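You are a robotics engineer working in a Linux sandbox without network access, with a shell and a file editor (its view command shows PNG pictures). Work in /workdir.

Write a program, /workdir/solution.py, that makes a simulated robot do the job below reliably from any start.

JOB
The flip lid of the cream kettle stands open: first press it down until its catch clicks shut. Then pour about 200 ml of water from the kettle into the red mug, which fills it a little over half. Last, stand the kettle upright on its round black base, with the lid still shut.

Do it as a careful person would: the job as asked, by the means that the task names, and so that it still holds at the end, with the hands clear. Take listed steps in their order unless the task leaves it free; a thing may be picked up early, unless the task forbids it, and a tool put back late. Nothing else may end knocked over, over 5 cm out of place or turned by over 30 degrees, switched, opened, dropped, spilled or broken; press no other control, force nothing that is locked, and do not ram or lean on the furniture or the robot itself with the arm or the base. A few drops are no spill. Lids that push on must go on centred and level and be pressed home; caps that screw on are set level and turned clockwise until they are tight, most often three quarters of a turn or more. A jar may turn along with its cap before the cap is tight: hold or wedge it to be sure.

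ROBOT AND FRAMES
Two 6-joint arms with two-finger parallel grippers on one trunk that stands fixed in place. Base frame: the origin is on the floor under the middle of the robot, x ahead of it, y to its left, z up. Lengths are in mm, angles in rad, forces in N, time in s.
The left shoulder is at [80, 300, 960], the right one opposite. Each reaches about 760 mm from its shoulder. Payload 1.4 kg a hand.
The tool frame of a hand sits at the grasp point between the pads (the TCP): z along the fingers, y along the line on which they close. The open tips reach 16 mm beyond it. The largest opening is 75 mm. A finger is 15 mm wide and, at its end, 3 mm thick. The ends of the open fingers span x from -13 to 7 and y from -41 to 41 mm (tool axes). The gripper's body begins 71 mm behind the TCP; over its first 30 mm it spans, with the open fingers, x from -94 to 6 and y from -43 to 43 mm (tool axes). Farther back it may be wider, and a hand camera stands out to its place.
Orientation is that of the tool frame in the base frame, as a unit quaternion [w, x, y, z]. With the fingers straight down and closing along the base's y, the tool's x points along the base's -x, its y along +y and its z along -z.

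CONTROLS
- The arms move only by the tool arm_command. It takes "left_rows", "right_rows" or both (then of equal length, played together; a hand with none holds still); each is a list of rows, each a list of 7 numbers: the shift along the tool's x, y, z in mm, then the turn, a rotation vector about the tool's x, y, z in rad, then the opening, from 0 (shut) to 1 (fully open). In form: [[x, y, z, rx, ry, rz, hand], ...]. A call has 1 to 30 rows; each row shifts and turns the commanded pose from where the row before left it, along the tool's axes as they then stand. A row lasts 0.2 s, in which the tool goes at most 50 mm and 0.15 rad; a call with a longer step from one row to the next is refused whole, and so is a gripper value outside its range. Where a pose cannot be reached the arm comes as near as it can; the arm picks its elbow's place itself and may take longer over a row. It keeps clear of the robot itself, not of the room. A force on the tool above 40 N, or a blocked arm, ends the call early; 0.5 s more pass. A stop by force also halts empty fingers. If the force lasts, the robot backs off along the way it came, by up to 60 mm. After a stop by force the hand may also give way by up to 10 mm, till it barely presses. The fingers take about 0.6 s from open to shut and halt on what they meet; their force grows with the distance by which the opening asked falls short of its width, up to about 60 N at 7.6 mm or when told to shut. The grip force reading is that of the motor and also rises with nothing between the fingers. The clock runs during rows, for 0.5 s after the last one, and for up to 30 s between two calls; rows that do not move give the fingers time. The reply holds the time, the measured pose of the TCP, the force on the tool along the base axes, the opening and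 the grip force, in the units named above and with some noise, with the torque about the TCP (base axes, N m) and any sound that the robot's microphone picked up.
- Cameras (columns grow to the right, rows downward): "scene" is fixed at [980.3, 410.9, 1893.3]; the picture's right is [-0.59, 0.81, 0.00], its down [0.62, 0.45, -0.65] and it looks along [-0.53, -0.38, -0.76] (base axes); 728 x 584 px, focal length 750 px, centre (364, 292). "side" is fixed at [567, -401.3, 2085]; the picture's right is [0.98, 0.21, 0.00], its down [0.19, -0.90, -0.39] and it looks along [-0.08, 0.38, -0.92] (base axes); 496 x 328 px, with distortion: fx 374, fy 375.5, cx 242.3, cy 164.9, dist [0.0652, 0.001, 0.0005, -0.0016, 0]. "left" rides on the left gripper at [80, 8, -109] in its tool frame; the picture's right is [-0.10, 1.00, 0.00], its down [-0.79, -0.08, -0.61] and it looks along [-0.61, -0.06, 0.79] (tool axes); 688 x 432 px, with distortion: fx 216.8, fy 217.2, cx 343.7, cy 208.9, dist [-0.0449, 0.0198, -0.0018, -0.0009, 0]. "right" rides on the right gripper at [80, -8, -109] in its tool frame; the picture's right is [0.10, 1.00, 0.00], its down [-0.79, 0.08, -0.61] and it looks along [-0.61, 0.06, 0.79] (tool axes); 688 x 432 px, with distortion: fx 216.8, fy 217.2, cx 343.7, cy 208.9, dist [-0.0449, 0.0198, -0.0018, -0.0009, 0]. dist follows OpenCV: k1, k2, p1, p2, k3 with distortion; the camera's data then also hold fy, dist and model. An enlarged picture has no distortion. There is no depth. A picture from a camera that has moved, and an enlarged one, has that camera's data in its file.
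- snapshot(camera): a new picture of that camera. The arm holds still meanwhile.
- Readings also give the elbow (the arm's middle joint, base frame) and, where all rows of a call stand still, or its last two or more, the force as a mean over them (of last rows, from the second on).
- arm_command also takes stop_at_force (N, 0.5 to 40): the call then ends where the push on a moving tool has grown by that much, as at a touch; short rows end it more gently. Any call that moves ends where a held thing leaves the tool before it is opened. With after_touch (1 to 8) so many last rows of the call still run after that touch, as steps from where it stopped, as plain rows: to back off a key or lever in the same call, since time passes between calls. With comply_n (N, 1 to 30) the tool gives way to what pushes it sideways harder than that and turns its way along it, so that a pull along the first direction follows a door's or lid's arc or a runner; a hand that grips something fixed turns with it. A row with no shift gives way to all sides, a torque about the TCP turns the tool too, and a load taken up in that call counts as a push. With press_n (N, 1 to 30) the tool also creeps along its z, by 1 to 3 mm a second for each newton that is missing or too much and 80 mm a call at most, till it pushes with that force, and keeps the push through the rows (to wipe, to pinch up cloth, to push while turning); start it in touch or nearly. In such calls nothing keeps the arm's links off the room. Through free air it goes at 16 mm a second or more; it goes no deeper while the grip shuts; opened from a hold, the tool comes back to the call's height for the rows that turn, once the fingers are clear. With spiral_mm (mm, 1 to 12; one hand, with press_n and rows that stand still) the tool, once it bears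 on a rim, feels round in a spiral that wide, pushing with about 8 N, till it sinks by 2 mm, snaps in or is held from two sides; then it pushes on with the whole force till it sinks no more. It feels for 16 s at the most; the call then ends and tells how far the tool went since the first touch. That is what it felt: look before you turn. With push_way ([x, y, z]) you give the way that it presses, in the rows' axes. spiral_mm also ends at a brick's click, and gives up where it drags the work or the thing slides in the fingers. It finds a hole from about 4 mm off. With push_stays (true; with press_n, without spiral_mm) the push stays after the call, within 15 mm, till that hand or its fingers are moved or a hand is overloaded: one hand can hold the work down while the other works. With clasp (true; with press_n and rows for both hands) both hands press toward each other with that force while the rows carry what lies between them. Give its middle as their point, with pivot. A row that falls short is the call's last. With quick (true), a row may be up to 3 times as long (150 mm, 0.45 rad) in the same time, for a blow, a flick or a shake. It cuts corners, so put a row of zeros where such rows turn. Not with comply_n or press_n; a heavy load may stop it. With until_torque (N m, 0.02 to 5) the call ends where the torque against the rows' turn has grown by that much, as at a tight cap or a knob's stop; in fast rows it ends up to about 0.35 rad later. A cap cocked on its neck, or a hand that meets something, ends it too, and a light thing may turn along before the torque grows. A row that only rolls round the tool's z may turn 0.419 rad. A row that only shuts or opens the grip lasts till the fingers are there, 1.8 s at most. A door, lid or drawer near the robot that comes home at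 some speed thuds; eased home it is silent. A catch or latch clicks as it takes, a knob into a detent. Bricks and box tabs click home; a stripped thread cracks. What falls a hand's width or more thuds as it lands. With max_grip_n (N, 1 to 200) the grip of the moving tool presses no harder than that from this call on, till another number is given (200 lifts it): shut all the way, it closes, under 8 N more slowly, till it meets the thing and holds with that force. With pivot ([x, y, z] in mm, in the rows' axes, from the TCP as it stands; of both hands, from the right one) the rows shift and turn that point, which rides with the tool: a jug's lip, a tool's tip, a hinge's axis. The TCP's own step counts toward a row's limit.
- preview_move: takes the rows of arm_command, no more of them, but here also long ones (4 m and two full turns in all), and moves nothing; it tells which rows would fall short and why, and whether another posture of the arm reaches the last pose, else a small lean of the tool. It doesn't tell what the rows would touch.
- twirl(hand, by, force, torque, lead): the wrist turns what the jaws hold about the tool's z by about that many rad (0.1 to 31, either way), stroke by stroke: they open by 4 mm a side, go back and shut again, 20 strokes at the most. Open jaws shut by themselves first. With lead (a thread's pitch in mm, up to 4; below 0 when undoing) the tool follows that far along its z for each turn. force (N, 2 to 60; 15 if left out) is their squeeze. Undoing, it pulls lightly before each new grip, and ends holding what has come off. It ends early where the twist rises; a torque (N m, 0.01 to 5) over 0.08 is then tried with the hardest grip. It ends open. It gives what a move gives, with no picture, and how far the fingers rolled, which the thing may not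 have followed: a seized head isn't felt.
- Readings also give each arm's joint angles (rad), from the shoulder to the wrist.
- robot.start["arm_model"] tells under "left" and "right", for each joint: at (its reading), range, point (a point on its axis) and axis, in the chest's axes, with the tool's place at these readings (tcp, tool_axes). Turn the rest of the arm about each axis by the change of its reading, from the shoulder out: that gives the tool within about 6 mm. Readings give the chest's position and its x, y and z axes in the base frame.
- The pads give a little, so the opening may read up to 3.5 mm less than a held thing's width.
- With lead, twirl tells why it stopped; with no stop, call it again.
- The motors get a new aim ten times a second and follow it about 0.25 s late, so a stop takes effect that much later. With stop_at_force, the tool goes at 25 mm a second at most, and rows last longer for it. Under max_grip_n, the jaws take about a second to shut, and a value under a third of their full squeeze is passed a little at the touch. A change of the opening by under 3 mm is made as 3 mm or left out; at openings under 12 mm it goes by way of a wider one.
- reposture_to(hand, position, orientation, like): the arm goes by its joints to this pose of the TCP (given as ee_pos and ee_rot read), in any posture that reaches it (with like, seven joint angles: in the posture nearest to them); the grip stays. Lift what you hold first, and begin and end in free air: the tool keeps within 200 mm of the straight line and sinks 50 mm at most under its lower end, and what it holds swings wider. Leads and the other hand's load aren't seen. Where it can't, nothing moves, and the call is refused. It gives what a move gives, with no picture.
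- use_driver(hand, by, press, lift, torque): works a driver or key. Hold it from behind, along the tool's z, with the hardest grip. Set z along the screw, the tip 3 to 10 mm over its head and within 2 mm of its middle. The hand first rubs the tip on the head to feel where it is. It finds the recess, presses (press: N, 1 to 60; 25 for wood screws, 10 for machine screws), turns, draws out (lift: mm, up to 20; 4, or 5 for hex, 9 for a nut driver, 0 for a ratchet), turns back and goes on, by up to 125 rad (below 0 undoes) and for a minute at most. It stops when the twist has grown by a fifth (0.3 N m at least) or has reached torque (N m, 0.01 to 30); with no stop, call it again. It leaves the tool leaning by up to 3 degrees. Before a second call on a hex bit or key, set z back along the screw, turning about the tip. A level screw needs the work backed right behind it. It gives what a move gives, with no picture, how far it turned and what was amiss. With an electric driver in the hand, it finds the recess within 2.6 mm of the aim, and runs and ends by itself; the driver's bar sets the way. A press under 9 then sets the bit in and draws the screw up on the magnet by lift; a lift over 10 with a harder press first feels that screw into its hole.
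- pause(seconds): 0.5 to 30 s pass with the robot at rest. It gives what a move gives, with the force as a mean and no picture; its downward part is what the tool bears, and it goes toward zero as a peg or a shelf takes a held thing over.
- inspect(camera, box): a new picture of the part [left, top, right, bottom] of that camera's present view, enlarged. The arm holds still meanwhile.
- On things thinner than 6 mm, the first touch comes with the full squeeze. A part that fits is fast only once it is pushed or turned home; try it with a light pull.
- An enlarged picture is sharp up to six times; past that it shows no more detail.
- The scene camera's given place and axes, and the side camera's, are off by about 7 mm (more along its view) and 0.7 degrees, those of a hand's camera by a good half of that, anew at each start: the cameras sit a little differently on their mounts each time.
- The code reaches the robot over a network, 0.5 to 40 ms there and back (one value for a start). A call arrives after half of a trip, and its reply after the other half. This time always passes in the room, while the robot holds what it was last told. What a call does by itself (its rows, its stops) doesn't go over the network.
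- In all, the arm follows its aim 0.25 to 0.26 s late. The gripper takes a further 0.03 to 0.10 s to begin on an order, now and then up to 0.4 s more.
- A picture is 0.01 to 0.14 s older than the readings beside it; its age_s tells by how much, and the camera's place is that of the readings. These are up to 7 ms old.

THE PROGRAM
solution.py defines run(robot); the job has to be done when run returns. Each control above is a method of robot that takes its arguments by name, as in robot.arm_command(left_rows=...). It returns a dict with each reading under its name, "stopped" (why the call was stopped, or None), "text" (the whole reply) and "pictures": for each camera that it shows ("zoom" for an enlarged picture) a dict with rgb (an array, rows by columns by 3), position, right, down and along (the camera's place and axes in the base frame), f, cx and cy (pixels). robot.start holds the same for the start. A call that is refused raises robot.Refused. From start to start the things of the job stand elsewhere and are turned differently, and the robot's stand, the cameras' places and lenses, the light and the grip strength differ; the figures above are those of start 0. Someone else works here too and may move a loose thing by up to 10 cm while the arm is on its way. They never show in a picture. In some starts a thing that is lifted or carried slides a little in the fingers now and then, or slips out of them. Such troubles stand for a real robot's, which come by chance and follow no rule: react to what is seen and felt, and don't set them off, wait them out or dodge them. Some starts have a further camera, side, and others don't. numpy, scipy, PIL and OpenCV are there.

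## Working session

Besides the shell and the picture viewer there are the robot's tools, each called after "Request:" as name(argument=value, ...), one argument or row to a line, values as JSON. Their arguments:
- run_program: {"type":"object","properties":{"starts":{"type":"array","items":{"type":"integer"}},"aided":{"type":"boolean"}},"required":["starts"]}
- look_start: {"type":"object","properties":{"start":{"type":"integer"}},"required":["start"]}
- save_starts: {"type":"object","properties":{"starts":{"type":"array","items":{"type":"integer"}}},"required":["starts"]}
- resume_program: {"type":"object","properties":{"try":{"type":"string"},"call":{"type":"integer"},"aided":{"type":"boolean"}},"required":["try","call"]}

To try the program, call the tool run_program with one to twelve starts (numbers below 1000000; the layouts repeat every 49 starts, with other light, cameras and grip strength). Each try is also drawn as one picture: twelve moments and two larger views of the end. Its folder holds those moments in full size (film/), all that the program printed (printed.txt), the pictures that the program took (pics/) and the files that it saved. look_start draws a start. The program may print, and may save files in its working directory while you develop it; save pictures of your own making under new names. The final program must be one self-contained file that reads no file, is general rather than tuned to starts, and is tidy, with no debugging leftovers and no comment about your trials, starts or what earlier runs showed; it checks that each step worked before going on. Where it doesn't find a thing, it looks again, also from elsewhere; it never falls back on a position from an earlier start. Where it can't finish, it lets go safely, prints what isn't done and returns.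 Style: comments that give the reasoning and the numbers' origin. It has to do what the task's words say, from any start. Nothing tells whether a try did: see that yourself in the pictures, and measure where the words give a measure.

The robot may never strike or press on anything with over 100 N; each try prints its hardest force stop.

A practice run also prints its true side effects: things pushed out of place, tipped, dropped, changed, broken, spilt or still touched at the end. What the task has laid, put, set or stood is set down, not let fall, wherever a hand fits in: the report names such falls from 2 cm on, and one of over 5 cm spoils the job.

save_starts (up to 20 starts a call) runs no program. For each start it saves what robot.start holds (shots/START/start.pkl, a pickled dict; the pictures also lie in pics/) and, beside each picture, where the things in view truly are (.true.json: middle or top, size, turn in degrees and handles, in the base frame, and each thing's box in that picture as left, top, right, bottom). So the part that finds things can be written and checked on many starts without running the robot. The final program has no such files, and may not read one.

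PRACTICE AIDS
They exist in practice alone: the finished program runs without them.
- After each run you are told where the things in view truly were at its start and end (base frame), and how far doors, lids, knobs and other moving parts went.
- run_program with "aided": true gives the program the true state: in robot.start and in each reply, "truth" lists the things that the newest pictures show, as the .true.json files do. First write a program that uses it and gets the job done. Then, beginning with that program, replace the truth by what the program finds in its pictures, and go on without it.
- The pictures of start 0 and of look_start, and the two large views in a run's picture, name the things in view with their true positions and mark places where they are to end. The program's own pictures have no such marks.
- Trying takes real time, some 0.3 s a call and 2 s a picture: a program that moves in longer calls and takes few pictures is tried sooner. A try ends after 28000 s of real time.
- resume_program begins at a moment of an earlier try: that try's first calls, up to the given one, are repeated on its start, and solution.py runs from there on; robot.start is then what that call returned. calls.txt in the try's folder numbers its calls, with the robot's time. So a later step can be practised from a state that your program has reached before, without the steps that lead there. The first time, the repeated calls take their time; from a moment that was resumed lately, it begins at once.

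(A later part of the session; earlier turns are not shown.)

View /workdir/runs/056_start165/film.png

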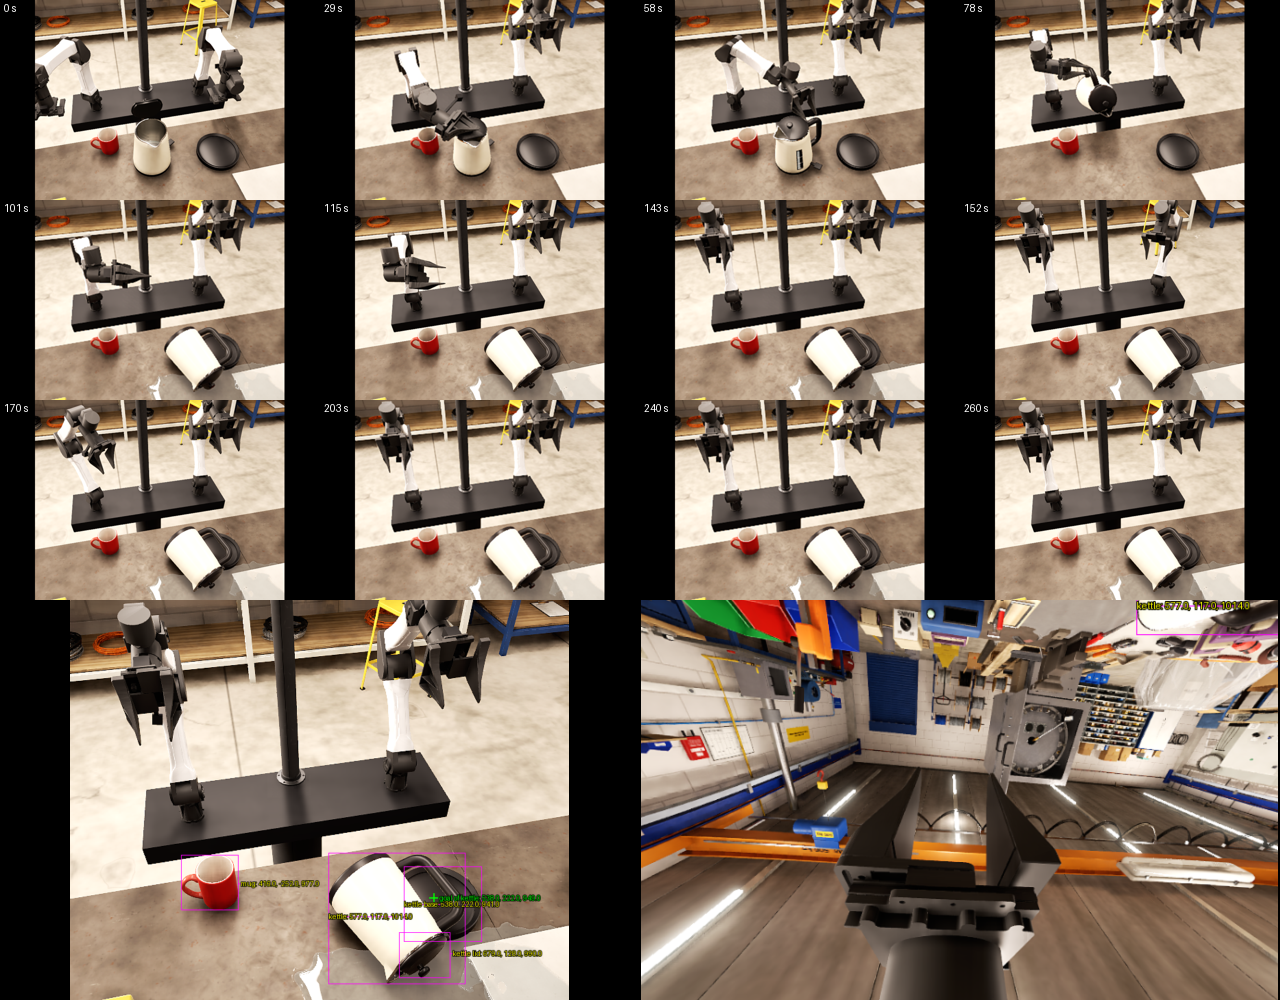

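```bash
cd /workdir && sed -n 1,470p src/h_job.py
```

```text
# ---------------------------------------------------------------- the job
# The wrists are too soft to hold the kettle out in front of the fingers. So the handle's bar is
# taken from the side, with one finger through the loop: the kettle then hangs beside the wrist,
# and rolling the hand pours. A "hold" is a hand and the side (+1 left) that the kettle is on.

HOLDS = [(hand, side) for hand in HUB for side in (1, -1)]
GAPE = 0.7  # 52 mm: the inner finger just passes between bar and body
WAY_OUT = [(-4, 0), (62, 2), (82, 30)]  # mm back and up; the tips clear the bar after 44
TIPS = 45  # mm of sliding, after which only the narrow ends of the fingers hold the bar
FULL_WEIGHT = 12.5  # N, with water
MASS_CENTRE = np.array([4, 0, 76, 1.0])
WANTED, ENOUGH = 200.0, 186.0  # ml; topping up adds 15 ml at the least
FEET = {"kettle": 74, "mug": 34, "base": 89}  # radii
YAWS = np.arange(72) * 5 * DEG


def on_handle(side, depth=17.0):
    """The tool in the kettle's frame. The bar leans in by 2.7 degrees. An 11 degree pitch keeps
    the camera 14 mm off the bench; at a depth of 17 mm the finger meets the top of the loop."""
    return pose(ry(-2.7 * DEG) @ aim(side * 90 * DEG, 11 * DEG), BAR) @ shift(0, 0, depth)


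def on_knob(kettle, heading):
    return pose(aim(heading, 7 * DEG), apply(kettle, KNOB)) @ shift(2, 0, 4)


def pouring(mug, yaw, tilt, higher=0.0):
    """The kettle with its lip over the mug, 6 mm short of the middle as the stream runs forward.

    Under 74 degrees the belly would meet the mug's handle, so the lip is held higher there."""
    height = MUG_HEIGHT + 28 + 2 * max(0, 74 - tilt / DEG) + higher
    return pose(rz(yaw) @ ry(-tilt), mug[:3, 3] + rz(yaw) @ [6, 0, height]) @ shift(*-LIP)


def rocked(kettles, lean):
    """Standing kettles tipped on the edge of their foot, by a level turn in their own frame."""
    edge = np.cross(lean, UP) * FEET["kettle"] / max(norm(lean), 1e-9)
    return kettles @ pose(turn(lean), edge) @ shift(*-edge)


class Job:
    def __init__(self, robot):
        self.robot, self.world = robot, World(robot.start)
        self.arms = Arms(robot, self.world)
        self.fixed = [camera for camera in FIXED if camera in self.world.place]
        self.home = self.edge = None  # the kettle's first pose, and the bench's near edge
        self.hold = None  # while the handle is gripped
        self.grip = None  # then the tool's pose in the kettle's frame
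        self.aloft = False
        self.seen, self.denied = set(), set()  # things that the last look showed, and showed gone
        self.water = self.reading = 0.0  # ml known to be in the mug, and those last read
        self.tilt, self.bias = 0.0, np.zeros(3)  # the pour's last tilt and its aim's correction
        self.pours = 0
        self.hull = kettle_shape(0)[0].mean(1)[::9]

    # ------------------------------------------------------------ looking

    def snapshot(self, camera):
        if camera in HUB:  # a picture is older than its readings, so the arm has to be at rest
            self.arms.pause(0.5)
        return View(self.arms.hear(self.robot.snapshot(camera=camera))["pictures"][camera])

    def enlarged(self, camera, name, height, half):
        """An enlarged picture of all within half (mm) of the point at a height over a thing."""
        whole, at = copy(self.world.first[camera]), self.world.given(camera)
        whole.eye, whole.axes = at[:3, 3], at[:3, :3].T
        middle = apply(self.world.onto(camera) @ self.world.at[name], height * UP)
        box = whole.project(middle) + np.array([[-half], [half]]) / whole.grain(middle)
        box = np.clip(box, [[0], [20]], whole.size - [[20], [0]]).astype(int)
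        return View(self.robot.inspect(camera=camera, box=box.ravel().tolist())["pictures"]["zoom"])

    def study(self, camera, view, names, known=(), everywhere=False):
        """The things that a picture shows. One that isn't in its place any more is searched for."""
        world, seen = self.world, set()
        for name in names:
            found = name in world.at and world.see(camera, view, name)
            dbg.see(camera, name, found, world)  #D
            if found is False and not (name == "kettle" and self.hold):
                found = name in world.at and world.refit(camera, view, name)
                dbg("refit", found) if dbg.calls else 0  #D
                if not found and name not in known:
                    found = world.search(camera, view, name, everywhere)
                    dbg("searched", camera, name, found, world.at[name][:2, 3].round() if found else "") if dbg.calls else 0  #D
            if found:
                seen.add(name)
            elif found is False:
                self.denied.add(name)
        return seen

    def look(self, *hands, names=THINGS, known=frozenset(), everywhere=False):
        """Look with a fixed camera, which tells whether something was moved, and then with the
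        hands named, which tell where they are. Gives the things seen by the last camera."""
        seen = last = set()
        for camera in (*self.fixed, *hands):
            if camera in HUB or seen != set(names):
                view = self.snapshot(camera)
                last = self.study(camera, view, names, seen | known, everywhere)
                seen = seen | last
                if len(seen) == len(THINGS) and not self.hold:
                    self.world.see_bench(camera, view)
        self.seen = seen | known
        if self.hold and "kettle" in self.seen:
            self.grip = inverse(self.world.at["kettle"]) @ self.world.tool(self.hold[0])
        return last

    def find_things(self):
        for camera in (*self.fixed, *HUB):
            view = self.world.first[camera]
            if camera in HUB:
                self.world.see_fingers(camera, view)
            self.study(camera, view, THINGS, set(self.world.at))
        for hand in HUB:
            self.park(hand)
        self.find(THINGS)
        self.home = self.world.at["kettle"]
        # The floor may have the bench's colour, but the things' feet show how near the bench comes.
        self.edge = min(self.world.at[name][0, 3] - radius for name, radius in FEET.items())
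        if "side" in self.fixed:
            self.world.see_bench("side", self.snapshot("side"))
        dbg.state("found", self)  #D

    def find(self, names):
        """See these things afresh, if need be with the free hands from high above the bench.

        An arm that holds the kettle may hide one of them till it has moved on, which is no
        reason to stop unless a picture shows its place empty."""
        self.denied = set()
        self.look()
        missing = sorted(set(names) - self.seen)
        for swing, hand in product((0.6, 0.1, 1.0), HUB):
            if missing and not (self.hold and self.hold[0] == hand):
                # Pitched down by 39 degrees, the camera sees from 340 mm ahead to 1 m.
                self.arms.go(hand, PARKED + [-swing * np.sign(HUB[hand][1]), 0, 0, 0.45, 0, 0])
                self.look(hand, names=missing, everywhere=True)
                missing = sorted(set(missing) - self.seen)
                self.park(hand)
        dbg("still missing", missing, self.denied) if missing else 0  #D
        if missing and (not self.hold or self.denied & set(missing)):
            raise Setback("can't see the " + " or the ".join(missing))

    def park(self, hand):
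        """Draw an arm back, swung outward if it would hide a thing from the scene camera."""
        eye = self.world.place["scene"][:3, 3]
        sights = [np.linspace(eye, at[:3, 3] + 60 * UP, 40) for at in self.world.at.values()]
        options = PARKED + np.outer([0, 0.5, 1.0, -0.4], [np.sign(HUB[hand][1]), 0, 0, 0, 0, 0])
        apart = [balls_gap(np.vstack([eye, *sights]), np.column_stack(arm_balls(hand, q, 1))).min()
                 for q in options]
        if not self.arms.go(hand, options[np.minimum(apart, 70).argmax()]):
            raise Setback(f"the {hand} arm can't draw back")

    def approach(self, hand, aimed, opening):
        """Travel to the tool pose aimed() and look from there; False if the kettle was moved."""
        before, q = self.world.at["kettle"], self.arms.reach(hand, aimed())
        if slack(q) < 0 or not self.arms.go(hand, q, opening):
            return False
        seen = self.look(hand)
        dbg.state("approach %s" % sorted(seen), self)  #D
        return seen and "kettle" in self.seen and self.unmoved(before)

    def unmoved(self, before, name="kettle"):
        step = step_between(before, self.world.at[name])
        return norm(step[:3]) < 15 and (norm(step[3:]) < 8 * DEG or name != "kettle")

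    def touched(self):
        self.world.stand("kettle", self.world.at["kettle"], 8)

    # ------------------------------------------------------------ the lid

    def lid_path(self, hand, rotation, behind):
        """Tool poses that take the shut fingers round the hinge and down onto the knob.

        They start behind the lid where the hand can get there. Otherwise they are laid on its
        top edge, 104 mm from the hinge, and draw it along. From 40 degrees it falls by itself."""
        first = 120 if behind else 88
        arc = [(first, 175), (first, 135)] + [(angle, 88) for angle in np.linspace(first, 25, 7)]
        points = [HINGE + r * np.array([-np.cos(a * DEG), 0, np.sin(a * DEG)]) for a, r in arc]
        tools = np.array([pose(rotation, p) @ shift(0, 0, 4)
                          for p in apply(self.world.at["kettle"], points)])
        tools[0] = tools[0] @ shift(0, 0, -50)
        return tools

    def lid_plans(self):
        """Hands and their attitudes for the lid, best first. Tight ones are for a far kettle."""
        kettle, plans = self.world.at["kettle"], []
        for hand, heading, pitch, roll in product(HUB, range(-100, 101, 10), range(-24, 37, 12),
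                                                  (-90, -60, 60, 90)):
            rotation = aim(heading * DEG, pitch * DEG, roll * DEG)
            behind = np.cos(heading * DEG - yaw_of(kettle)) < 0.35
            q = self.arms.reach(hand, self.lid_path(hand, rotation, behind))
            ease = slack(q).min()
            if ease < 0.03 or self.arms.room(hand, q, 0, ("mug", "base")).min() < 8:
                continue
            centres, radii = self.arms.balls(hand, q, 0)
            local = apply(inverse(kettle), centres)
            before = kettle_gap(local[:3 if behind else 2], self.world.lid) - radii
            during = (kettle_gap(local[2:]) - radii)[:, 2:]
            during[:, :len(FINGER)] += 15  # these are meant to come down on the lid
            room = min(before.min(), during.min())
            if room > -9:  # the balls are that much larger than the hand
                camera = inverse(self.arms.tool(hand, q[0]) @ camera_mount(hand)) @ kettle
                merit = min(ease, 0.4) + min(room, 20) / 60 - abs(pitch - 12) / 150 + 0.3 * behind
                merit += min(in_picture(apply(camera, self.hull)).mean(), 0.4)
                tight = pitch < 0 or ease < 0.08 or room < 4
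                plans.append((merit if not tight else room - 99, hand, rotation, behind))
        return [plan[1:] for plan in sorted(plans, key=lambda plan: -plan[0])]

    def sweep_lid(self, hand, rotation, behind):
        arms = self.arms
        if not self.approach(hand, lambda: self.lid_path(hand, rotation, behind)[0], 0):
            return
        path = self.lid_path(hand, rotation, behind)
        if arms.glide(hand, path[1:2]) and arms.settle(hand, path[1], 4):
            if arms.glide(hand, path[2:], 0.3):
                # The wrist is a spring of about 0.17 N a millimetre: aiming deeper presses harder.
                for depth in (20, 35, 48):
                    arms.glide(hand, [raised(path[-1], -depth)], 0.3)
                    arms.pause(0.5)
                    if arms.clicked:
                        break
            arms.glide(hand, [raised(path[-1], 45) @ shift(0, 0, -30)])
        self.touched()

    def shut_lid(self):
        world, tried = self.world, 0
        while world.lid:
            plans = self.lid_plans()
            if not plans:
                self.take(HOLDS)
                self.set_down_for(self.pouring_holds(self.fixed))
                plans = self.lid_plans()
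            if not plans or tried > 3:
                raise Setback("the lid doesn't click shut")
            hand, rotation, behind = plans[min(len(plans) - 1, 3 * tried)]
            dbg("lid plan", len(plans), hand, behind, rotation[:, 2].round(2), rotation[:, 0].round(2))  #D
            self.sweep_lid(hand, rotation, behind)
            dbg.state("swept click=%s" % self.arms.clicked, self)  #D
            if self.arms.clicked:
                world.set_lid(0.0)
                self.check_lid()
            if world.lid:
                self.park(hand)
                self.find(["kettle"])
            tried += 1

    def check_lid(self):
        view = self.snapshot("scene")
        self.study("scene", view, ["kettle"])
        if self.world.lid_stands("scene", view):
            self.world.set_lid(LID_OPEN)
        dbg("lid edges", *self.world.last)  #D

    # ------------------------------------------------------------ turning the kettle on the spot

    def kettle_room(self, kettles, names=("mug", "base")):
        """For poses of the kettle: its distance from the other things."""
        points = self.hull @ np.swapaxes(kettles[..., :3, :3], -1, -2) + kettles[..., None, :3, 3]
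        return np.min([self.world.gap(name, points).min(-1) for name in names], 0)

    def spin_plan(self, holds):
        """The turn by the knob that best prepares one of these holds, if any does."""
        kettle, best = self.world.at["kettle"], None
        worth = self.prospects(holds, [kettle[:2, 3]])[2][0]
        for way in (1, -1):
            turns = way * YAWS[:28]
            spins = np.array([pose(rz(a), kettle[:3, 3]) @ shift(*-kettle[:3, 3]) for a in turns])
            free = self.kettle_room(spins @ kettle)
            free = free > min(6, free[0] - 1)
            gain = np.interp(yaw_of(kettle) + turns, YAWS, worth, period=2 * np.pi)
            for hand, heading in product(HUB, np.arange(-120, 121, 5) * DEG):
                tools = spins @ on_knob(kettle, heading)
                q = self.arms.reach(hand, np.array([tools, raised(tools, 25) @ shift(0, 0, -60)]))
                ease = slack(q).min(0)
                if ease[0] < 0.06:
                    continue
                centres, radii = self.arms.balls(hand, q[:, 0], 0.8)
                near = (kettle_gap(apply(inverse(kettle), centres)) - radii)[:, FINGERS.stop:]
                clear = (self.arms.room(hand, q[0], 0.8, ("mug", "base")) > 12) & (near.min() > 8)
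                ease = np.minimum.accumulate(np.where(clear & free, ease, 0))
                merit = gain - np.abs(turns) / 30 + np.minimum(ease, 0.25) / 6
                merit[(ease < 0.06) | (gain < gain[0] + 0.025)] = -9
                if merit.max() > (best[0] if best else -9):
                    best = merit.max(), hand, heading, turns[merit.argmax()]
        return best and best[1:]

    def spin(self, hand, heading, angle):
        """Pinch the shut lid's knob and turn the kettle about its own axis."""
        arms, world = self.arms, self.world

        def outside():
            return raised(on_knob(world.at["kettle"], heading), 25) @ shift(0, 0, -60)

        self.park_other(hand)
        if not (self.approach(hand, outside, 0.8) and arms.settle(hand, outside(), 4)):
            return
        kettle, tool = world.at["kettle"], on_knob(world.at["kettle"], heading)
        way_in = [raised(tool, 10) @ shift(0, 0, -15), tool]
        if arms.glide(hand, way_in) and arms.settle(hand, tool):
            self.look(names=["kettle"])
            if self.unmoved(kettle):
                arms.grip(hand, 0)
                dbg.state("pinch w %.1f" % world.width[hand], self)  #D
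                if 15 < world.width[hand] < 28:  # the knob is 23 mm wide
                    pinch = inverse(kettle) @ tool
                    kettles = [kettle @ pose(rz(a)) for a in np.linspace(0, angle, 12)]
                    arms.glide(hand, [k @ pinch for k in kettles], 0.45)
                    world.at["kettle"] = world.tool(hand) @ inverse(pinch)
                    self.touched()
                    world.loosen("kettle", [0, 0, 0, 0, 0, 6 * DEG])  # a round knob can slip
        arms.grip(hand, 0.8)
        arms.glide(hand, [raised(world.tool(hand), 25) @ shift(0, 0, -60)])
        self.look(hand)
        dbg.state("spun", self)  #D

    def park_other(self, hand):
        if norm((self.world.joints[OTHER[hand]] - PARKED)[1:]) > 0.2:
            self.park(OTHER[hand])

    # ------------------------------------------------------------ taking hold and letting go

    def loaded(self, hand, kettles, grip):
        """The joints that hold the kettle in these poses, and the commands that get them there."""
        q = self.arms.reach(hand, kettles @ grip)
        return q, q - sag(hand, q, (kettles @ MASS_CENTRE)[..., :3], FULL_WEIGHT - self.water / 100)

    def hold_merits(self, hold, kettles, names=("mug", "base"), grip=None):
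        """For poses of the kettle: above 0 where this hold can be taken, lifted and left, 1 at
        best. A grip that has slid leaves the hand elsewhere than the one meant."""
        hand, grip = hold[0], on_handle(hold[1]) if grip is None else grip
        tools = [raised(kettles @ grip @ shift(0, 0, -back), up) for back, up in WAY_OUT]
        q = self.arms.reach(hand, np.array(tools))
        lifted = self.loaded(hand, raised(kettles, 50), grip)
        merits = (slack(np.array([*q, *lifted])).min(0) - 0.04) / 0.25
        ok = merits > 0
        if ok.any():
            centres, radii = self.arms.balls(hand, q[:, ok], GAPE)
            gaps = np.min([self.world.gap(name, centres) for name in names], 0) - radii
            links = np.einsum("kji,hkbj->hkbi", kettles[ok, :3, :3],
                              centres[:, :, CAMERA + 1:] - kettles[ok, None, :3, 3])
            room = np.minimum(gaps.min((0, 2)), kettle_gap(links).min((0, 2)) - 45)
            camera = np.maximum(centres[:2, :, CAMERA, :2], (self.edge + 40, -np.inf))
            litter = self.world.litter_near(camera, 30).max(0).clip(max=4)
            merits[ok] = np.minimum(merits[ok], (room - 4) / 25).clip(max=1) * (1 - 0.2 * litter)
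        return merits

    def prospects(self, holds, spots):
        """For the kettle on each spot at each of YAWS: its pose, the merit of the best of these
        holds, and the merit that turning it by the knob leads to, less 0.1 for each 50 degrees."""
        kettles = np.array([[standing(x, y, yaw) for yaw in YAWS] for x, y in spots])
        merits = np.max([self.hold_merits(hold, kettles) for hold in holds], 0)
        worth = np.min([np.roll(merits, i, 1) for i in (-1, 0, 1)], 0)  # a turn lags a little
        worth, free = np.where(worth > 0, 0.7 + worth, 0), self.kettle_room(kettles) > 4
        for _ in YAWS:
            beside = np.maximum(np.roll(worth, 1, 1), np.roll(worth, -1, 1))
            worth = np.maximum(worth, beside - 0.01) * free
        return kettles, merits, worth - 0.7

    def grasp(self, hold):
        (hand, side), arms, world = hold, self.arms, self.world

        def at_depth(depth, height=0):
            return raised(world.at["kettle"] @ on_handle(side, depth), height)

        self.park_other(hand)
        if not self.approach(hand, lambda: at_depth(-65, 30), GAPE):
            return
        # The camera looks again just before the bar and once more with the bar between the fingers.
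        for depth in (-35, 8):
            before = world.at["kettle"]
            there = arms.glide(hand, [at_depth(depth)])
            lag = arms.command[hand] - world.joints[hand]  # friction's, on the way in
            there = there and arms.settle(hand, at_depth(depth))
            if not (there and self.look(hand, names=["kettle"]) and self.unmoved(before)):
                return self.back_out(hand)
        arms.play(hand, [arms.reach(hand, at_depth(21)) + lag], 0.2)
        arms.grip(hand, 0)
        self.hold, self.grip = hold, inverse(world.at["kettle"]) @ world.tool(hand)
        self.touched()
        seen = "kettle" in self.look(hand, names=["kettle"])
        dbg.state("grasp w %.1f slid %.0f" % (world.width[hand], self.slid()), self)  #D
        if not (seen and 17 < world.width[hand] < 25 and -15 < self.slid() < 8):  # a 21 mm bar
            self.let_go()

    def slid(self):
        """By how much (mm) the grip is shallower or higher than meant. That shortens the line of
        contact along the bar, and the kettle's weight then pries the fingers open."""
        down, _, ahead = apply(inverse(self.grip), BAR)
        return down + 0.84 * (ahead + 17)

    def back_out(self, hand):
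        """Draw the open fingers out of the loop, and rise only once they are seen to be clear:
        a kettle that was held askew rights itself, and its handle follows them."""
        arms, world = self.arms, self.world

        def draw(back, up):
            q = arms.reach(hand, raised(world.tool(hand), up) @ shift(0, 0, -back))
            if not np.isnan(q).any():
                arms.play(hand, [np.clip(q, LOW + 0.02, HIGH - 0.02)], 0.5)

        for back in (WAY_OUT[1][0], 40, 40):
            draw(back, 2)
            world.loosen("kettle", [4, 4, 2, 2 * DEG, 2 * DEG, 3 * DEG])
            self.look(hand)
            centres, radii = world.balls(hand)
            dbg("fingers clear by %.0f" % (world.gap("kettle", centres) - radii)[FINGERS].min())  #D
            if "kettle" in self.seen and (world.gap("kettle", centres) - radii)[FINGERS].min() > 6:
                break
        draw(*np.subtract(WAY_OUT[2], WAY_OUT[1]))

    def let_go(self):
        hand = self.hold[0]
        self.arms.play(hand, [self.world.joints[hand]], 0.3)  # so that the arm doesn't spring
        self.arms.grip(hand, GAPE)
        self.hold, self.aloft = None, False
        self.back_out(hand)
        dbg.state("let go", self)  #D

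    def take(self, wanted):
        """Get the kettle into one of these holds, turning it or handing it over as needed."""
        holds, balked, unused = wanted, dict.fromkeys(HOLDS, 0), HOLDS
        for _ in range(16):
            if self.hold and self.hold not in wanted:
                unused = [hold for hold in unused if hold != self.hold]
                self.set_down_for(wanted)
                holds, balked = wanted, dict.fromkeys(HOLDS, 0)
            if not self.hold:
                self.find(["kettle"])
                kettle = self.world.at["kettle"][None]
                merit, hold = max((self.hold_merits(hold, kettle)[0] - 0.3 * balked[hold], hold)
                                  for hold in holds)
                plan = merit < 0.45 and not self.world.lid and self.spin_plan(holds)
                dbg("take", hold, "now %.2f" % merit, plan and (plan[0], round(plan[1] / DEG), round(plan[2] / DEG)))  #D
                if plan:
                    self.spin(*plan)
                elif merit > 0:
                    self.grasp(hold)
                    balked[hold] += 1
                elif holds != HOLDS:  # any hold will do to stand it elsewhere, best a fresh one
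                    holds = unused if holds is wanted else HOLDS
                else:
                    break
            if self.hold in wanted:
                return
        raise Setback("can't get hold of the kettle's handle")

    # ------------------------------------------------------------ carrying
    # The robot takes an arm that ends a call over 0.2 rad from its command for blocked and lets
    # it sink. The kettle bends the wrist by more than that in most postures, so a carry is one
    # call, and ends either set down or in a posture with a short lever.

    def rests(self, hand, kettles, grip):
        """For poses of the kettle: by how much (rad) a call may end there in the air."""
        q, command = self.loaded(hand, kettles, grip)
        bend = np.nan_to_num(np.abs(command - q).max(-1), nan=9)
        return np.minimum(np.minimum(slack(q), slack(command)) - 0.03, 3 * (0.175 - bend))

    def carry_plan(self, goal, land):
        """The commands of a carry and their paces, or None."""
        hand, arms, start = self.hold[0], self.arms, self.world.at["kettle"]
        ends = np.array([raised(start, 20 if self.aloft else 45), raised(goal, 40 if land else 15)])
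        t = np.linspace(0, 1, 13)
        q = np.linspace(*arms.reach(hand, ends @ self.grip), len(t))
        if ends[:, 2, 2].max() < 0.7:  # tilted at both ends: a straight way keeps the tilt
            straight = [nudged(ends[0], part * step_between(*ends)) for part in t]
            q = arms.reach(hand, np.array(straight) @ self.grip)
        if np.isnan(q).any():
            return None
        # Spare height is for a kettle that slides down and swings; the base is low and takes a
        # touch. Nearer the shoulder the arm lifts higher.
```

```bash
cd /workdir && mkdir -p dev/src_tilt && cp src/*.py dev/src_tilt/ && cp dev/src_053/*.py src/ && sed -n 450,840p src/h_job.py
```

```text
    def carry_plan(self, goal, land):
        """The commands of a carry and their paces, or None."""
        hand, arms, start = self.hold[0], self.arms, self.world.at["kettle"]
        ends = np.array([raised(start, 20 if self.aloft else 45), raised(goal, 40 if land else 15)])
        t = np.linspace(0, 1, 13)
        q = np.linspace(*arms.reach(hand, ends @ self.grip), len(t))
        if np.isnan(q).any():
            return None
        # Spare height is for a kettle that slides down and swings; the base is low and takes a
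        # touch. Nearer the shoulder the arm lifts higher.
        for spare, pull in product((70, 30, 0), (0, 60, 120)):
            kettles = arms.tool(hand, q) @ inverse(self.grip)
            inward = unit((HUB[hand] - kettles[:, :3, 3]) * [1, 1, 0])
            kettles[:, :3, 3] += pull * np.sin(np.pi * t)[:, None] * inward
            tries = np.array([raised(kettles, height) for height in range(0, 200, 10)])
            lowest = (tries[..., 2, :3] @ self.hull.T).min(-1) + tries[..., 2, 3]
            free = self.kettle_room(raised(tries, -spare), ["mug"]) > 35
            free &= self.kettle_room(raised(tries, -min(spare, 30)), ["base"]) > 35
            free &= lowest > BENCH + 40
            rise = 10.0 * free.argmax(0) + 999 * ~free.any(0)
            kettles[:, 2, 3] += (rise - 22 * np.abs(np.subtract.outer(t, t)) * 12).max(1)
            if land:
                kettles = np.concatenate([kettles, [raised(goal, 25), raised(goal, -4)]])
            else:
                kettles = np.concatenate([kettles, [goal]])
            joints, path = self.loaded(hand, kettles, self.grip)
            room = arms.room(hand, joints[1:len(t) - 1], 0.3, ("mug", "base")).min()
            if min(slack(joints).min(), slack(path).min()) < 0.01 or room < 5:
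                continue
            slow = [0.7] + [1.0] * (len(t) - 1) + ([0.7, 0.25, 0.8] if land else [0.4])
            if not self.aloft:  # first take up the weight
                path, slow = [self.loaded(hand, start, self.grip)[1], *path], [0.8, *slow]
            if land:  # and give it to what the kettle stands on
                path = [*path, arms.reach(hand, goal @ self.grip)]
            rows = timed(hand, [arms.command[hand], *path], slow)[1][-1]
            if rows < MOST_ROWS:
                return path, np.array(slow) * max(rows / (MOST_ROWS - 0.1), 0.5)
        return None

    def follow(self, doubt, others=("mug", "base")):
        """After a move with the kettle: expect it where the hand has taken it, and look."""
        world, hand = self.world, self.hold[0]
        world.loosen(hand + " play", np.array([0.3, 1, 1, 1, 0.8, 0.8]) * doubt * 0.08 * DEG)
        world.ride(hand, self.grip)
        if world.width[hand] < 15:
            raise Setback("the kettle has slipped out of the fingers")
        own = self.snapshot(hand)
        views = {camera: self.snapshot(camera) for camera in self.fixed}
        # The hand's camera sees only the handle and one flank, so the fixed ones have a say.
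        found = world.see(hand, own, "kettle")
        says = [world.see(camera, view, "kettle") for camera, view in views.items()]
        if not found or False in says and not any(says):
            dbg("doubt", found, says)  #D
            found = world.search_hand({**views, hand: own}, self.hold, self.grip) or found
            dbg("searched", hand, "kettle", found)  #D
        self.grip = inverse(world.at["kettle"]) @ world.tool(hand)
        swing = step_between(on_handle(self.hold[1]), self.grip)[3:]
        if not found or self.aloft and (self.slid() > 22 or norm(swing) > 18 * DEG):
            dbg.state("slid %.0f" % self.slid(), self)  #D
            # Making up for over 20 degrees of sideways swing would bring the hand down on the
            # bench. The rest is left to the kettle, which rights itself as it lands.
            rest = swing[0] - swing[0].clip(-20 * DEG, 20 * DEG)
            self.grip = nudged(self.grip, np.array([0, 0, 0, -rest, 0, 0]))
            world.ride(hand, self.grip)
            raise Setback("the kettle has slid in the fingers")
        seen = set()
        for camera, view in views.items():
            seen |= self.study(camera, view, others, seen)
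        self.study(hand, own, others, others)

    def carry(self, goals, land):
        """Take the kettle to the first of these poses that there is a way to."""
        hand = self.hold[0]
        for goal in goals:
            plan = self.carry_plan(goal, land)
            if plan:
                break
        else:
            raise Setback("there is no way to carry the kettle")
        done = self.arms.play(hand, *plan)
        self.aloft = not land
        self.arms.pause(0.5)
        dbg.load("carried", self, goal)  #D
        self.follow(10)
        dbg.state("carried", self, goal)  #D
        if not done:
            self.aloft |= apply(self.world.at["kettle"], self.hull)[:, 2].min() > BENCH + SEAT + 20
            raise Setback("the arm stopped with the kettle")
        return goal

    def set_down_for(self, wanted):
        """Stand the kettle on a bare spot where one of the wanted holds can take it, and let go."""
        world, spots = self.world, CELLS[::3, ::3].reshape(-1, 3)[:, :2]
        spots = spots[(world.litter_near(spots, 80) < 1.9) & (np.abs(spots[:, 1]) < 220)
                      & (spots[:, 0] > self.edge + 35) & (spots[:, 0] < 680)]
        kettles, then, later = self.prospects(wanted, [*spots, self.home[:2, 3]])
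        own = self.hold_merits(self.hold, kettles, grip=self.grip)
        # The knob is best reached near the robot, and on the middle line by either hand.
        far = norm(kettles[..., :2, 3] - (450, 0)) / 1000
        then = np.maximum(np.where(then > 0.1, then.clip(max=0.8), -1), later / 2 - 0.2 - 2 * far)
        merits = own.clip(max=0.8) + then - far
        merits[(own < 0.05) | (self.kettle_room(kettles) < 25)] = np.nan
        order = np.argsort(-merits, None)[:min(120, np.isfinite(merits).sum()):8]
        dbg("set down", len(spots), own.flat[order[:1]].round(2), then.flat[order[:1]].round(2))  #D
        self.park_other(self.hold[0])
        self.carry(kettles.reshape(-1, 4, 4)[order], True)
        self.let_go()

    # ------------------------------------------------------------ pouring

    def pouring_holds(self, fixed):
        """The hand on the mug's side. With the kettle toward the robot's middle, it is never
        carried over the mug; that is given up only if it would hide the water from every camera."""
        hand, inner = ("right", -1) if self.world.at["mug"][1, 3] < 0 else ("left", 1)
        merits = self.pour_merits(hand, on_handle(inner), YAWS)
        fine = merits.max() > 0.03
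        fine = fine and self.vantage(hand, on_handle(inner), YAWS[merits.argmax()], fixed)[0] >= 13
        return [(hand, inner if fine else -inner)]

    def pour_merits(self, hand, grip, yaws):
        """For ways to face the mug: about 0 or more where every tilt of the pour is a rest."""
        kettles = np.array([[pouring(self.world.at["mug"], yaw, tilt * DEG, higher) for yaw in yaws]
                            for tilt, higher in ((66, 25), (74, 0), (94, 0))])
        merits = self.rests(hand, kettles, grip).min(0)
        merits[self.kettle_room(kettles[0], ["base"]) < 30] = -1
        dbg("pour", merits.max().round(3), yaws[merits.argmax()] / DEG)  #D
        return merits

    def vantage(self, hand, grip, yaw, fixed):
        """Where the water will be seen from, past the kettle: how many of the wall's 25 columns
        show, the camera (a fixed one, or else the free hand's) and the free arm's posture."""
        world, arms, free, mug = self.world, self.arms, OTHER[hand], self.world.at["mug"]
        kettles = np.array([pouring(mug, yaw, tilt * DEG) for tilt in (76, 88)])
        joints = arms.reach(hand, kettles @ grip)

        def sight(eye, posture):
            wall, shown = (part[rows_at(140, WANTED)] for part in far_wall(mug, eye))
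            for kettle, q in zip(kettles, joints):
                then = world.supposing({hand: q, free: posture}, kettle=kettle)
                shown &= then.unhidden(eye, wall.reshape(-1, 3), "mug", 5).reshape(2, -1)
            return min(shown.sum(1).min(), 18)  # more is no better

        options = [(sight(world.place[camera][:3, 3], PARKED), camera, None) for camera in fixed]
        if max(options, default=[0])[0] < 13:
            postures = arms.chance.uniform(LOW + 0.15, HIGH - 0.15, (250000, 6))
            postures[:, 0] = np.abs(postures[:, 0]) * -0.75 * np.sign(HUB[free][1])
            postures = postures[(postures[:, 1:3].sum(1) < 2.8) & (slack(postures) > 0.12)]
            cameras = arms.tool(free, postures) @ camera_mount(free)
            toward = apply(mug, 80 * UP) - cameras[:, :3, 3]
            steep = np.arcsin(-unit(toward)[:, 2]) / DEG
            local = np.einsum("kij,ki->kj", cameras[:, :3, :3], toward)
            good = np.flatnonzero((np.abs(steep - 48) < 12) & in_picture(local + [0, 70, 0])
                                  & in_picture(local - [0, 70, 70]) & (norm(toward) < 650))
            good = good[arms.room(free, postures[good], 1) > 60]
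            nearest = good[np.argsort(norm(toward[good]) + 60 * norm(postures[good, 4:]))[:150]]
            options += [(sight(cameras[i, :3, 3], postures[i]), free, postures[i]) for i in nearest]
        best = max(options, key=lambda option: option[0], default=(0, None, None))
        dbg("vantage", *best[:2])  #D
        return best

    def watcher(self, yaw, fixed):
        sight, camera, posture = self.vantage(self.hold[0], self.grip, yaw, fixed)
        if sight < 8 or camera in HUB and not self.arms.go(camera, posture):
            raise Setback("no camera can see into the mug")
        return camera

    def gauge(self, camera):
        """The water in the mug, in ml; None if the mug has gone or the picture can't tell."""
        # On a copy, since dozens of like pictures would make the filter sure of their one error.
        world, view = self.world.supposing(), self.enlarged(camera, "mug", 60, 85)
        if not world.see(camera, view, "mug"):
            dbg("no mug", camera, world.last)  #D
            return None
        wall, shown = far_wall(world.onto(camera) @ world.at["mug"], view.eye)
        shown[::8] &= world.visible(camera, view, "mug")(wall[::8].reshape(-1, 3)).reshape(-1, 25)
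        shown &= np.repeat(shown[::8], 8, 0)
        water, hidden = water_in(view, wall, shown), shown[rows_at(170, WANTED)].sum(1).min() < 8
        if hidden or self.water > 150 and water < self.water - 30:  # the water can't sink
            dbg("sunk", camera, water, self.water, hidden)  #D
            return None
        self.water = max(self.water, min(water, self.reading))  # what two pictures agree on
        self.reading = water
        return water

    def tip(self, yaw, tilt, pace):
        hand = self.hold[0]
        goal = shift(*self.bias) @ pouring(self.world.at["mug"], yaw, tilt)
        command = self.loaded(hand, goal, self.grip)[1]
        if np.isnan(command).any() or not self.arms.play(hand, [np.clip(command, LOW, HIGH)], pace):
            raise Setback("the arm stopped with the kettle over the mug")

    def dose(self, yaw, camera):
        """Tip the kettle a little farther whenever the flow dies down, till the mug holds enough.

        Each degree lets out about 20 ml, and takes some seconds over it."""
        world, tilt = self.world, 66 * DEG
        water = self.gauge(camera)
        if water is not None and water < WANTED - 4 and self.tilt > 70 * DEG:
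            tilt = self.tilt - 3 * DEG  # just short of where it flowed before
            self.tip(yaw, tilt, 0.2)
        # By 87 degrees even a low filling shows in the mug, and by 98 the kettle is empty.
        while water is not None and water < WANTED - 4 and tilt < (98 if water else 87) * DEG:
            tilt += np.clip((WANTED - water) / 35, 0.8, 2) * DEG
            self.tip(yaw, tilt, 0.15)
            self.tilt, readings = tilt, [water]
            for wait in range(16 if water or tilt > 73 * DEG else 2):
                self.arms.pause(0.5)
                water = self.gauge(camera)
                readings.append(water)
                if water is None:
                    return
                # Stopping the flow takes about half as long as from one reading to the next.
                coming = min(water - readings[-2], 20) / 2 if readings[-2] else 0
                if water + coming > WANTED + 1:
                    return
                if wait >= 2 and water - readings[-3] < 4 and (water or wait >= 3):
                    break
            self.follow(3, ())
            miss = apply(pouring(world.at["mug"], yaw, tilt), LIP) - apply(world.at["kettle"], LIP)
            self.bias = np.clip(self.bias + 0.5 * miss, -25, 25)
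            dbg.state("pour %.1f %s" % (tilt / DEG, np.round(readings[1:]).astype(int)), self)  #D

    def pour_once(self, fixed):
        world = self.world
        if not self.hold:
            self.find(["mug"])
            self.take(self.pouring_holds(fixed))
        self.park_other(self.hold[0])
        self.find(["mug"])
        mug, self.bias = world.at["mug"], np.zeros(3)
        yaws = np.arange(180) * 2 * DEG
        merits = self.pour_merits(self.hold[0], self.grip, yaws)
        yaws = [yaws[i] for i in np.argsort(-merits)[:4] if merits[i] > -0.03]
        goal = self.carry([pouring(mug, yaw, 65 * DEG, 25) for yaw in yaws], False)
        yaw, miss = yaw_of(goal), apply(goal, LIP) - apply(world.at["kettle"], LIP)
        # The lip has 71 mm to sink before it meets the rim.
        if norm(miss) > 55 or self.pour_merits(self.hold[0], self.grip, [yaw])[0] < -0.1:
            raise Setback("the kettle hangs askew")
        camera = self.unmoved(mug, "mug") and self.watcher(yaw, fixed)
        if camera and "mug" in self.look(*{camera} & set(HUB)) and self.unmoved(mug, "mug"):
            try:
                self.dose(yaw, camera)
            finally:
                self.tip(yaw, 66 * DEG, 0.6)
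            for _ in range(3):  # the water comes to rest
                self.arms.pause(0.5)
                self.gauge(camera)
            self.follow(5)
            dbg.state("poured %s %.0f %.0f" % (camera, self.water, self.reading), self)  #D
        self.park_other(self.hold[0])

    def pour(self):
        for _ in range(5):
            if self.water < ENOUGH:  # if a fixed camera won't do three times, a hand's has to
                self.pour_once(self.fixed if self.pours < 3 else ())
                self.pours += 1
        if self.water < ENOUGH:
            raise Setback(f"the mug holds only about {self.water:.0f} ml")

    # ------------------------------------------------------------ onto the base

    def seats(self, yaws):
        base = self.world.at["base"]
        return np.array([standing(*base[:2, 3], yaw, BENCH + SEAT) for yaw in yaws])

    def off_seat(self):
        """From the kettle's foot to its seat. The dish leaves it 5 mm of play."""
        return (self.seats([0])[0] - self.world.at["kettle"])[:3, 3]

    def seated(self):
        """Whether the kettle is down in the dish. On the rim it would stand only 6 mm higher and
        lean by 3 degrees, and it may have pushed the base: that takes enlarged pictures."""
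        world = self.world
        if norm(self.off_seat()) > 25:
            return False
        world.loosen("base", [1.5, 1.5, 0, 0, 0, 0])
        for camera in self.fixed:
            self.study(camera, self.enlarged(camera, "base", 105, 165), ["kettle", "base"], THINGS)
        off, lean = self.off_seat(), np.arccos(world.at["kettle"][2, 2].clip(max=1))
        dbg("seated?", off.round(1), "lean %.1f" % (lean / DEG), bool(self.hold))  #D
        if self.hold:  # a hand may hold it a little high, which is harmless right over the dish
            spare = 4.5 - norm(off[:2])
            return spare > 0 and -4.5 - spare < off[2] < 10 and lean < 2.5 * DEG
        return norm(off[:2]) < 8 and -4.5 < off[2] < 10 and lean < 1.7 * DEG

    def carry_to_base(self):
        seats = self.seats(YAWS)
        free = self.kettle_room(seats, ["mug"]) > 15
        merits = {hold: (free * self.hold_merits(hold, seats, ["mug"])) for hold in HOLDS}
        best = {hold: merits[hold].max() for hold in HOLDS}
        dbg("base", {k: round(v, 2) for k, v in best.items()})  #D
        if max(best.values()) <= 0:
            raise Setback("the base is out of reach")
        wanted = [hold for hold in HOLDS if best[hold] >= min(0.7, 0.9 * max(best.values()))]
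        if self.hold in wanted:
            self.park_other(self.hold[0])
            merit = free * self.hold_merits(self.hold, seats, ["mug"], self.grip)
            self.carry([seats[i] for i in np.argsort(-merit)[:8] if merit[i] > 0], True)
        else:
            self.take(wanted)

    def put_on_base(self):
        bias, hops = np.zeros(3), 0
        for _ in range(10):
            if not self.hold or norm(self.off_seat()) > 25:
                self.find(["base"])
            dbg("seat", self.off_seat().round(1))  #D
            if self.seated():
                break
            if not self.hold or norm(self.off_seat()) > 25:
                self.carry_to_base()
            elif hops >= 4 and norm(self.off_seat()) < 10:
                break  # each hop loosens the grip, and a kettle left free shows best how it stands
            else:  # friction holds the arm off its aim: aim beyond by as much
                bias, hops = bias + 0.7 * self.off_seat() * [1, 1, 0], hops + 1
                self.hop(shift(*bias) @ self.seats([yaw_of(self.world.at["kettle"])])[0])
        if self.hold:
            self.let_go()
        for hand in HUB:
            self.park(hand)
        self.find(["kettle"])
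        dbg.state("end %s" % self.off_seat().round(1), self)  #D
        if not self.seated():
            raise Setback("the kettle doesn't stand in the dish of its base")

    def hop(self, seat):
        hand, arms, now = self.hold[0], self.arms, self.world.at["kettle"]
        kettles = np.array([now, raised(now, 18), raised(seat, 22), raised(seat, -4)])
        path = self.loaded(hand, kettles, self.grip)[1]
        if slack(path).min() < -0.1:
            raise Setback("the base is out of reach")
        arms.play(hand, [*path, arms.reach(hand, seat @ self.grip)], [0.5, 0.2, 0.1, 0.12, 0.5])
        self.follow(5)
        dbg.state("hop", self, seat)  #D

    def finish(self):
        self.check_lid()
        if self.world.lid:
            self.shut_lid()
            self.put_on_base()

    def recover(self):
        """Get the kettle standing and the hands clear, whatever has happened."""
        world, hand = self.world, self.hold and self.hold[0]
        if hand:
            self.arms.pause(0.5)
            if self.aloft and world.width[hand] > 15:
                world.ride(hand, self.grip)
                self.arms.check_command(hand, self.loaded(hand, world.at["kettle"], self.grip)[1])
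                self.set_down_for(HOLDS)
            else:
                self.let_go()
        for hand in HUB:
            self.park(hand)


def run(robot):
    robot = dbg.wrap(robot)  #D
    job = Job(robot)
    dbg.job = job  #D
    steps = [("finding the things", job.find_things), ("shutting the lid", job.shut_lid),
             ("pouring", job.pour), ("standing the kettle on its base", job.put_on_base),
             ("the last check", job.finish)]
    troubles = Setback, robot.Refused, ValueError  # the last is for a pose that can't be solved
    for _ in range(8):
        try:
            while steps:
                steps[0][1]()
                steps.pop(0)
            return print(f"Done: the mug holds about {job.water:.0f} ml.")
        except troubles as reason:
            print(f"Trouble with {steps[0][0]}: {reason}")
            dbg("SETBACK", reason)  #D
        for _ in range(2):  # setting the kettle down may itself go wrong
            try:
                job.recover()
                break
            except troubles as reason:
                print(f"Trouble with getting clear: {reason}")
                dbg("SETBACK clear", reason)  #D
    print("Not done:", ", ".join(name for name, _ in steps))
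```

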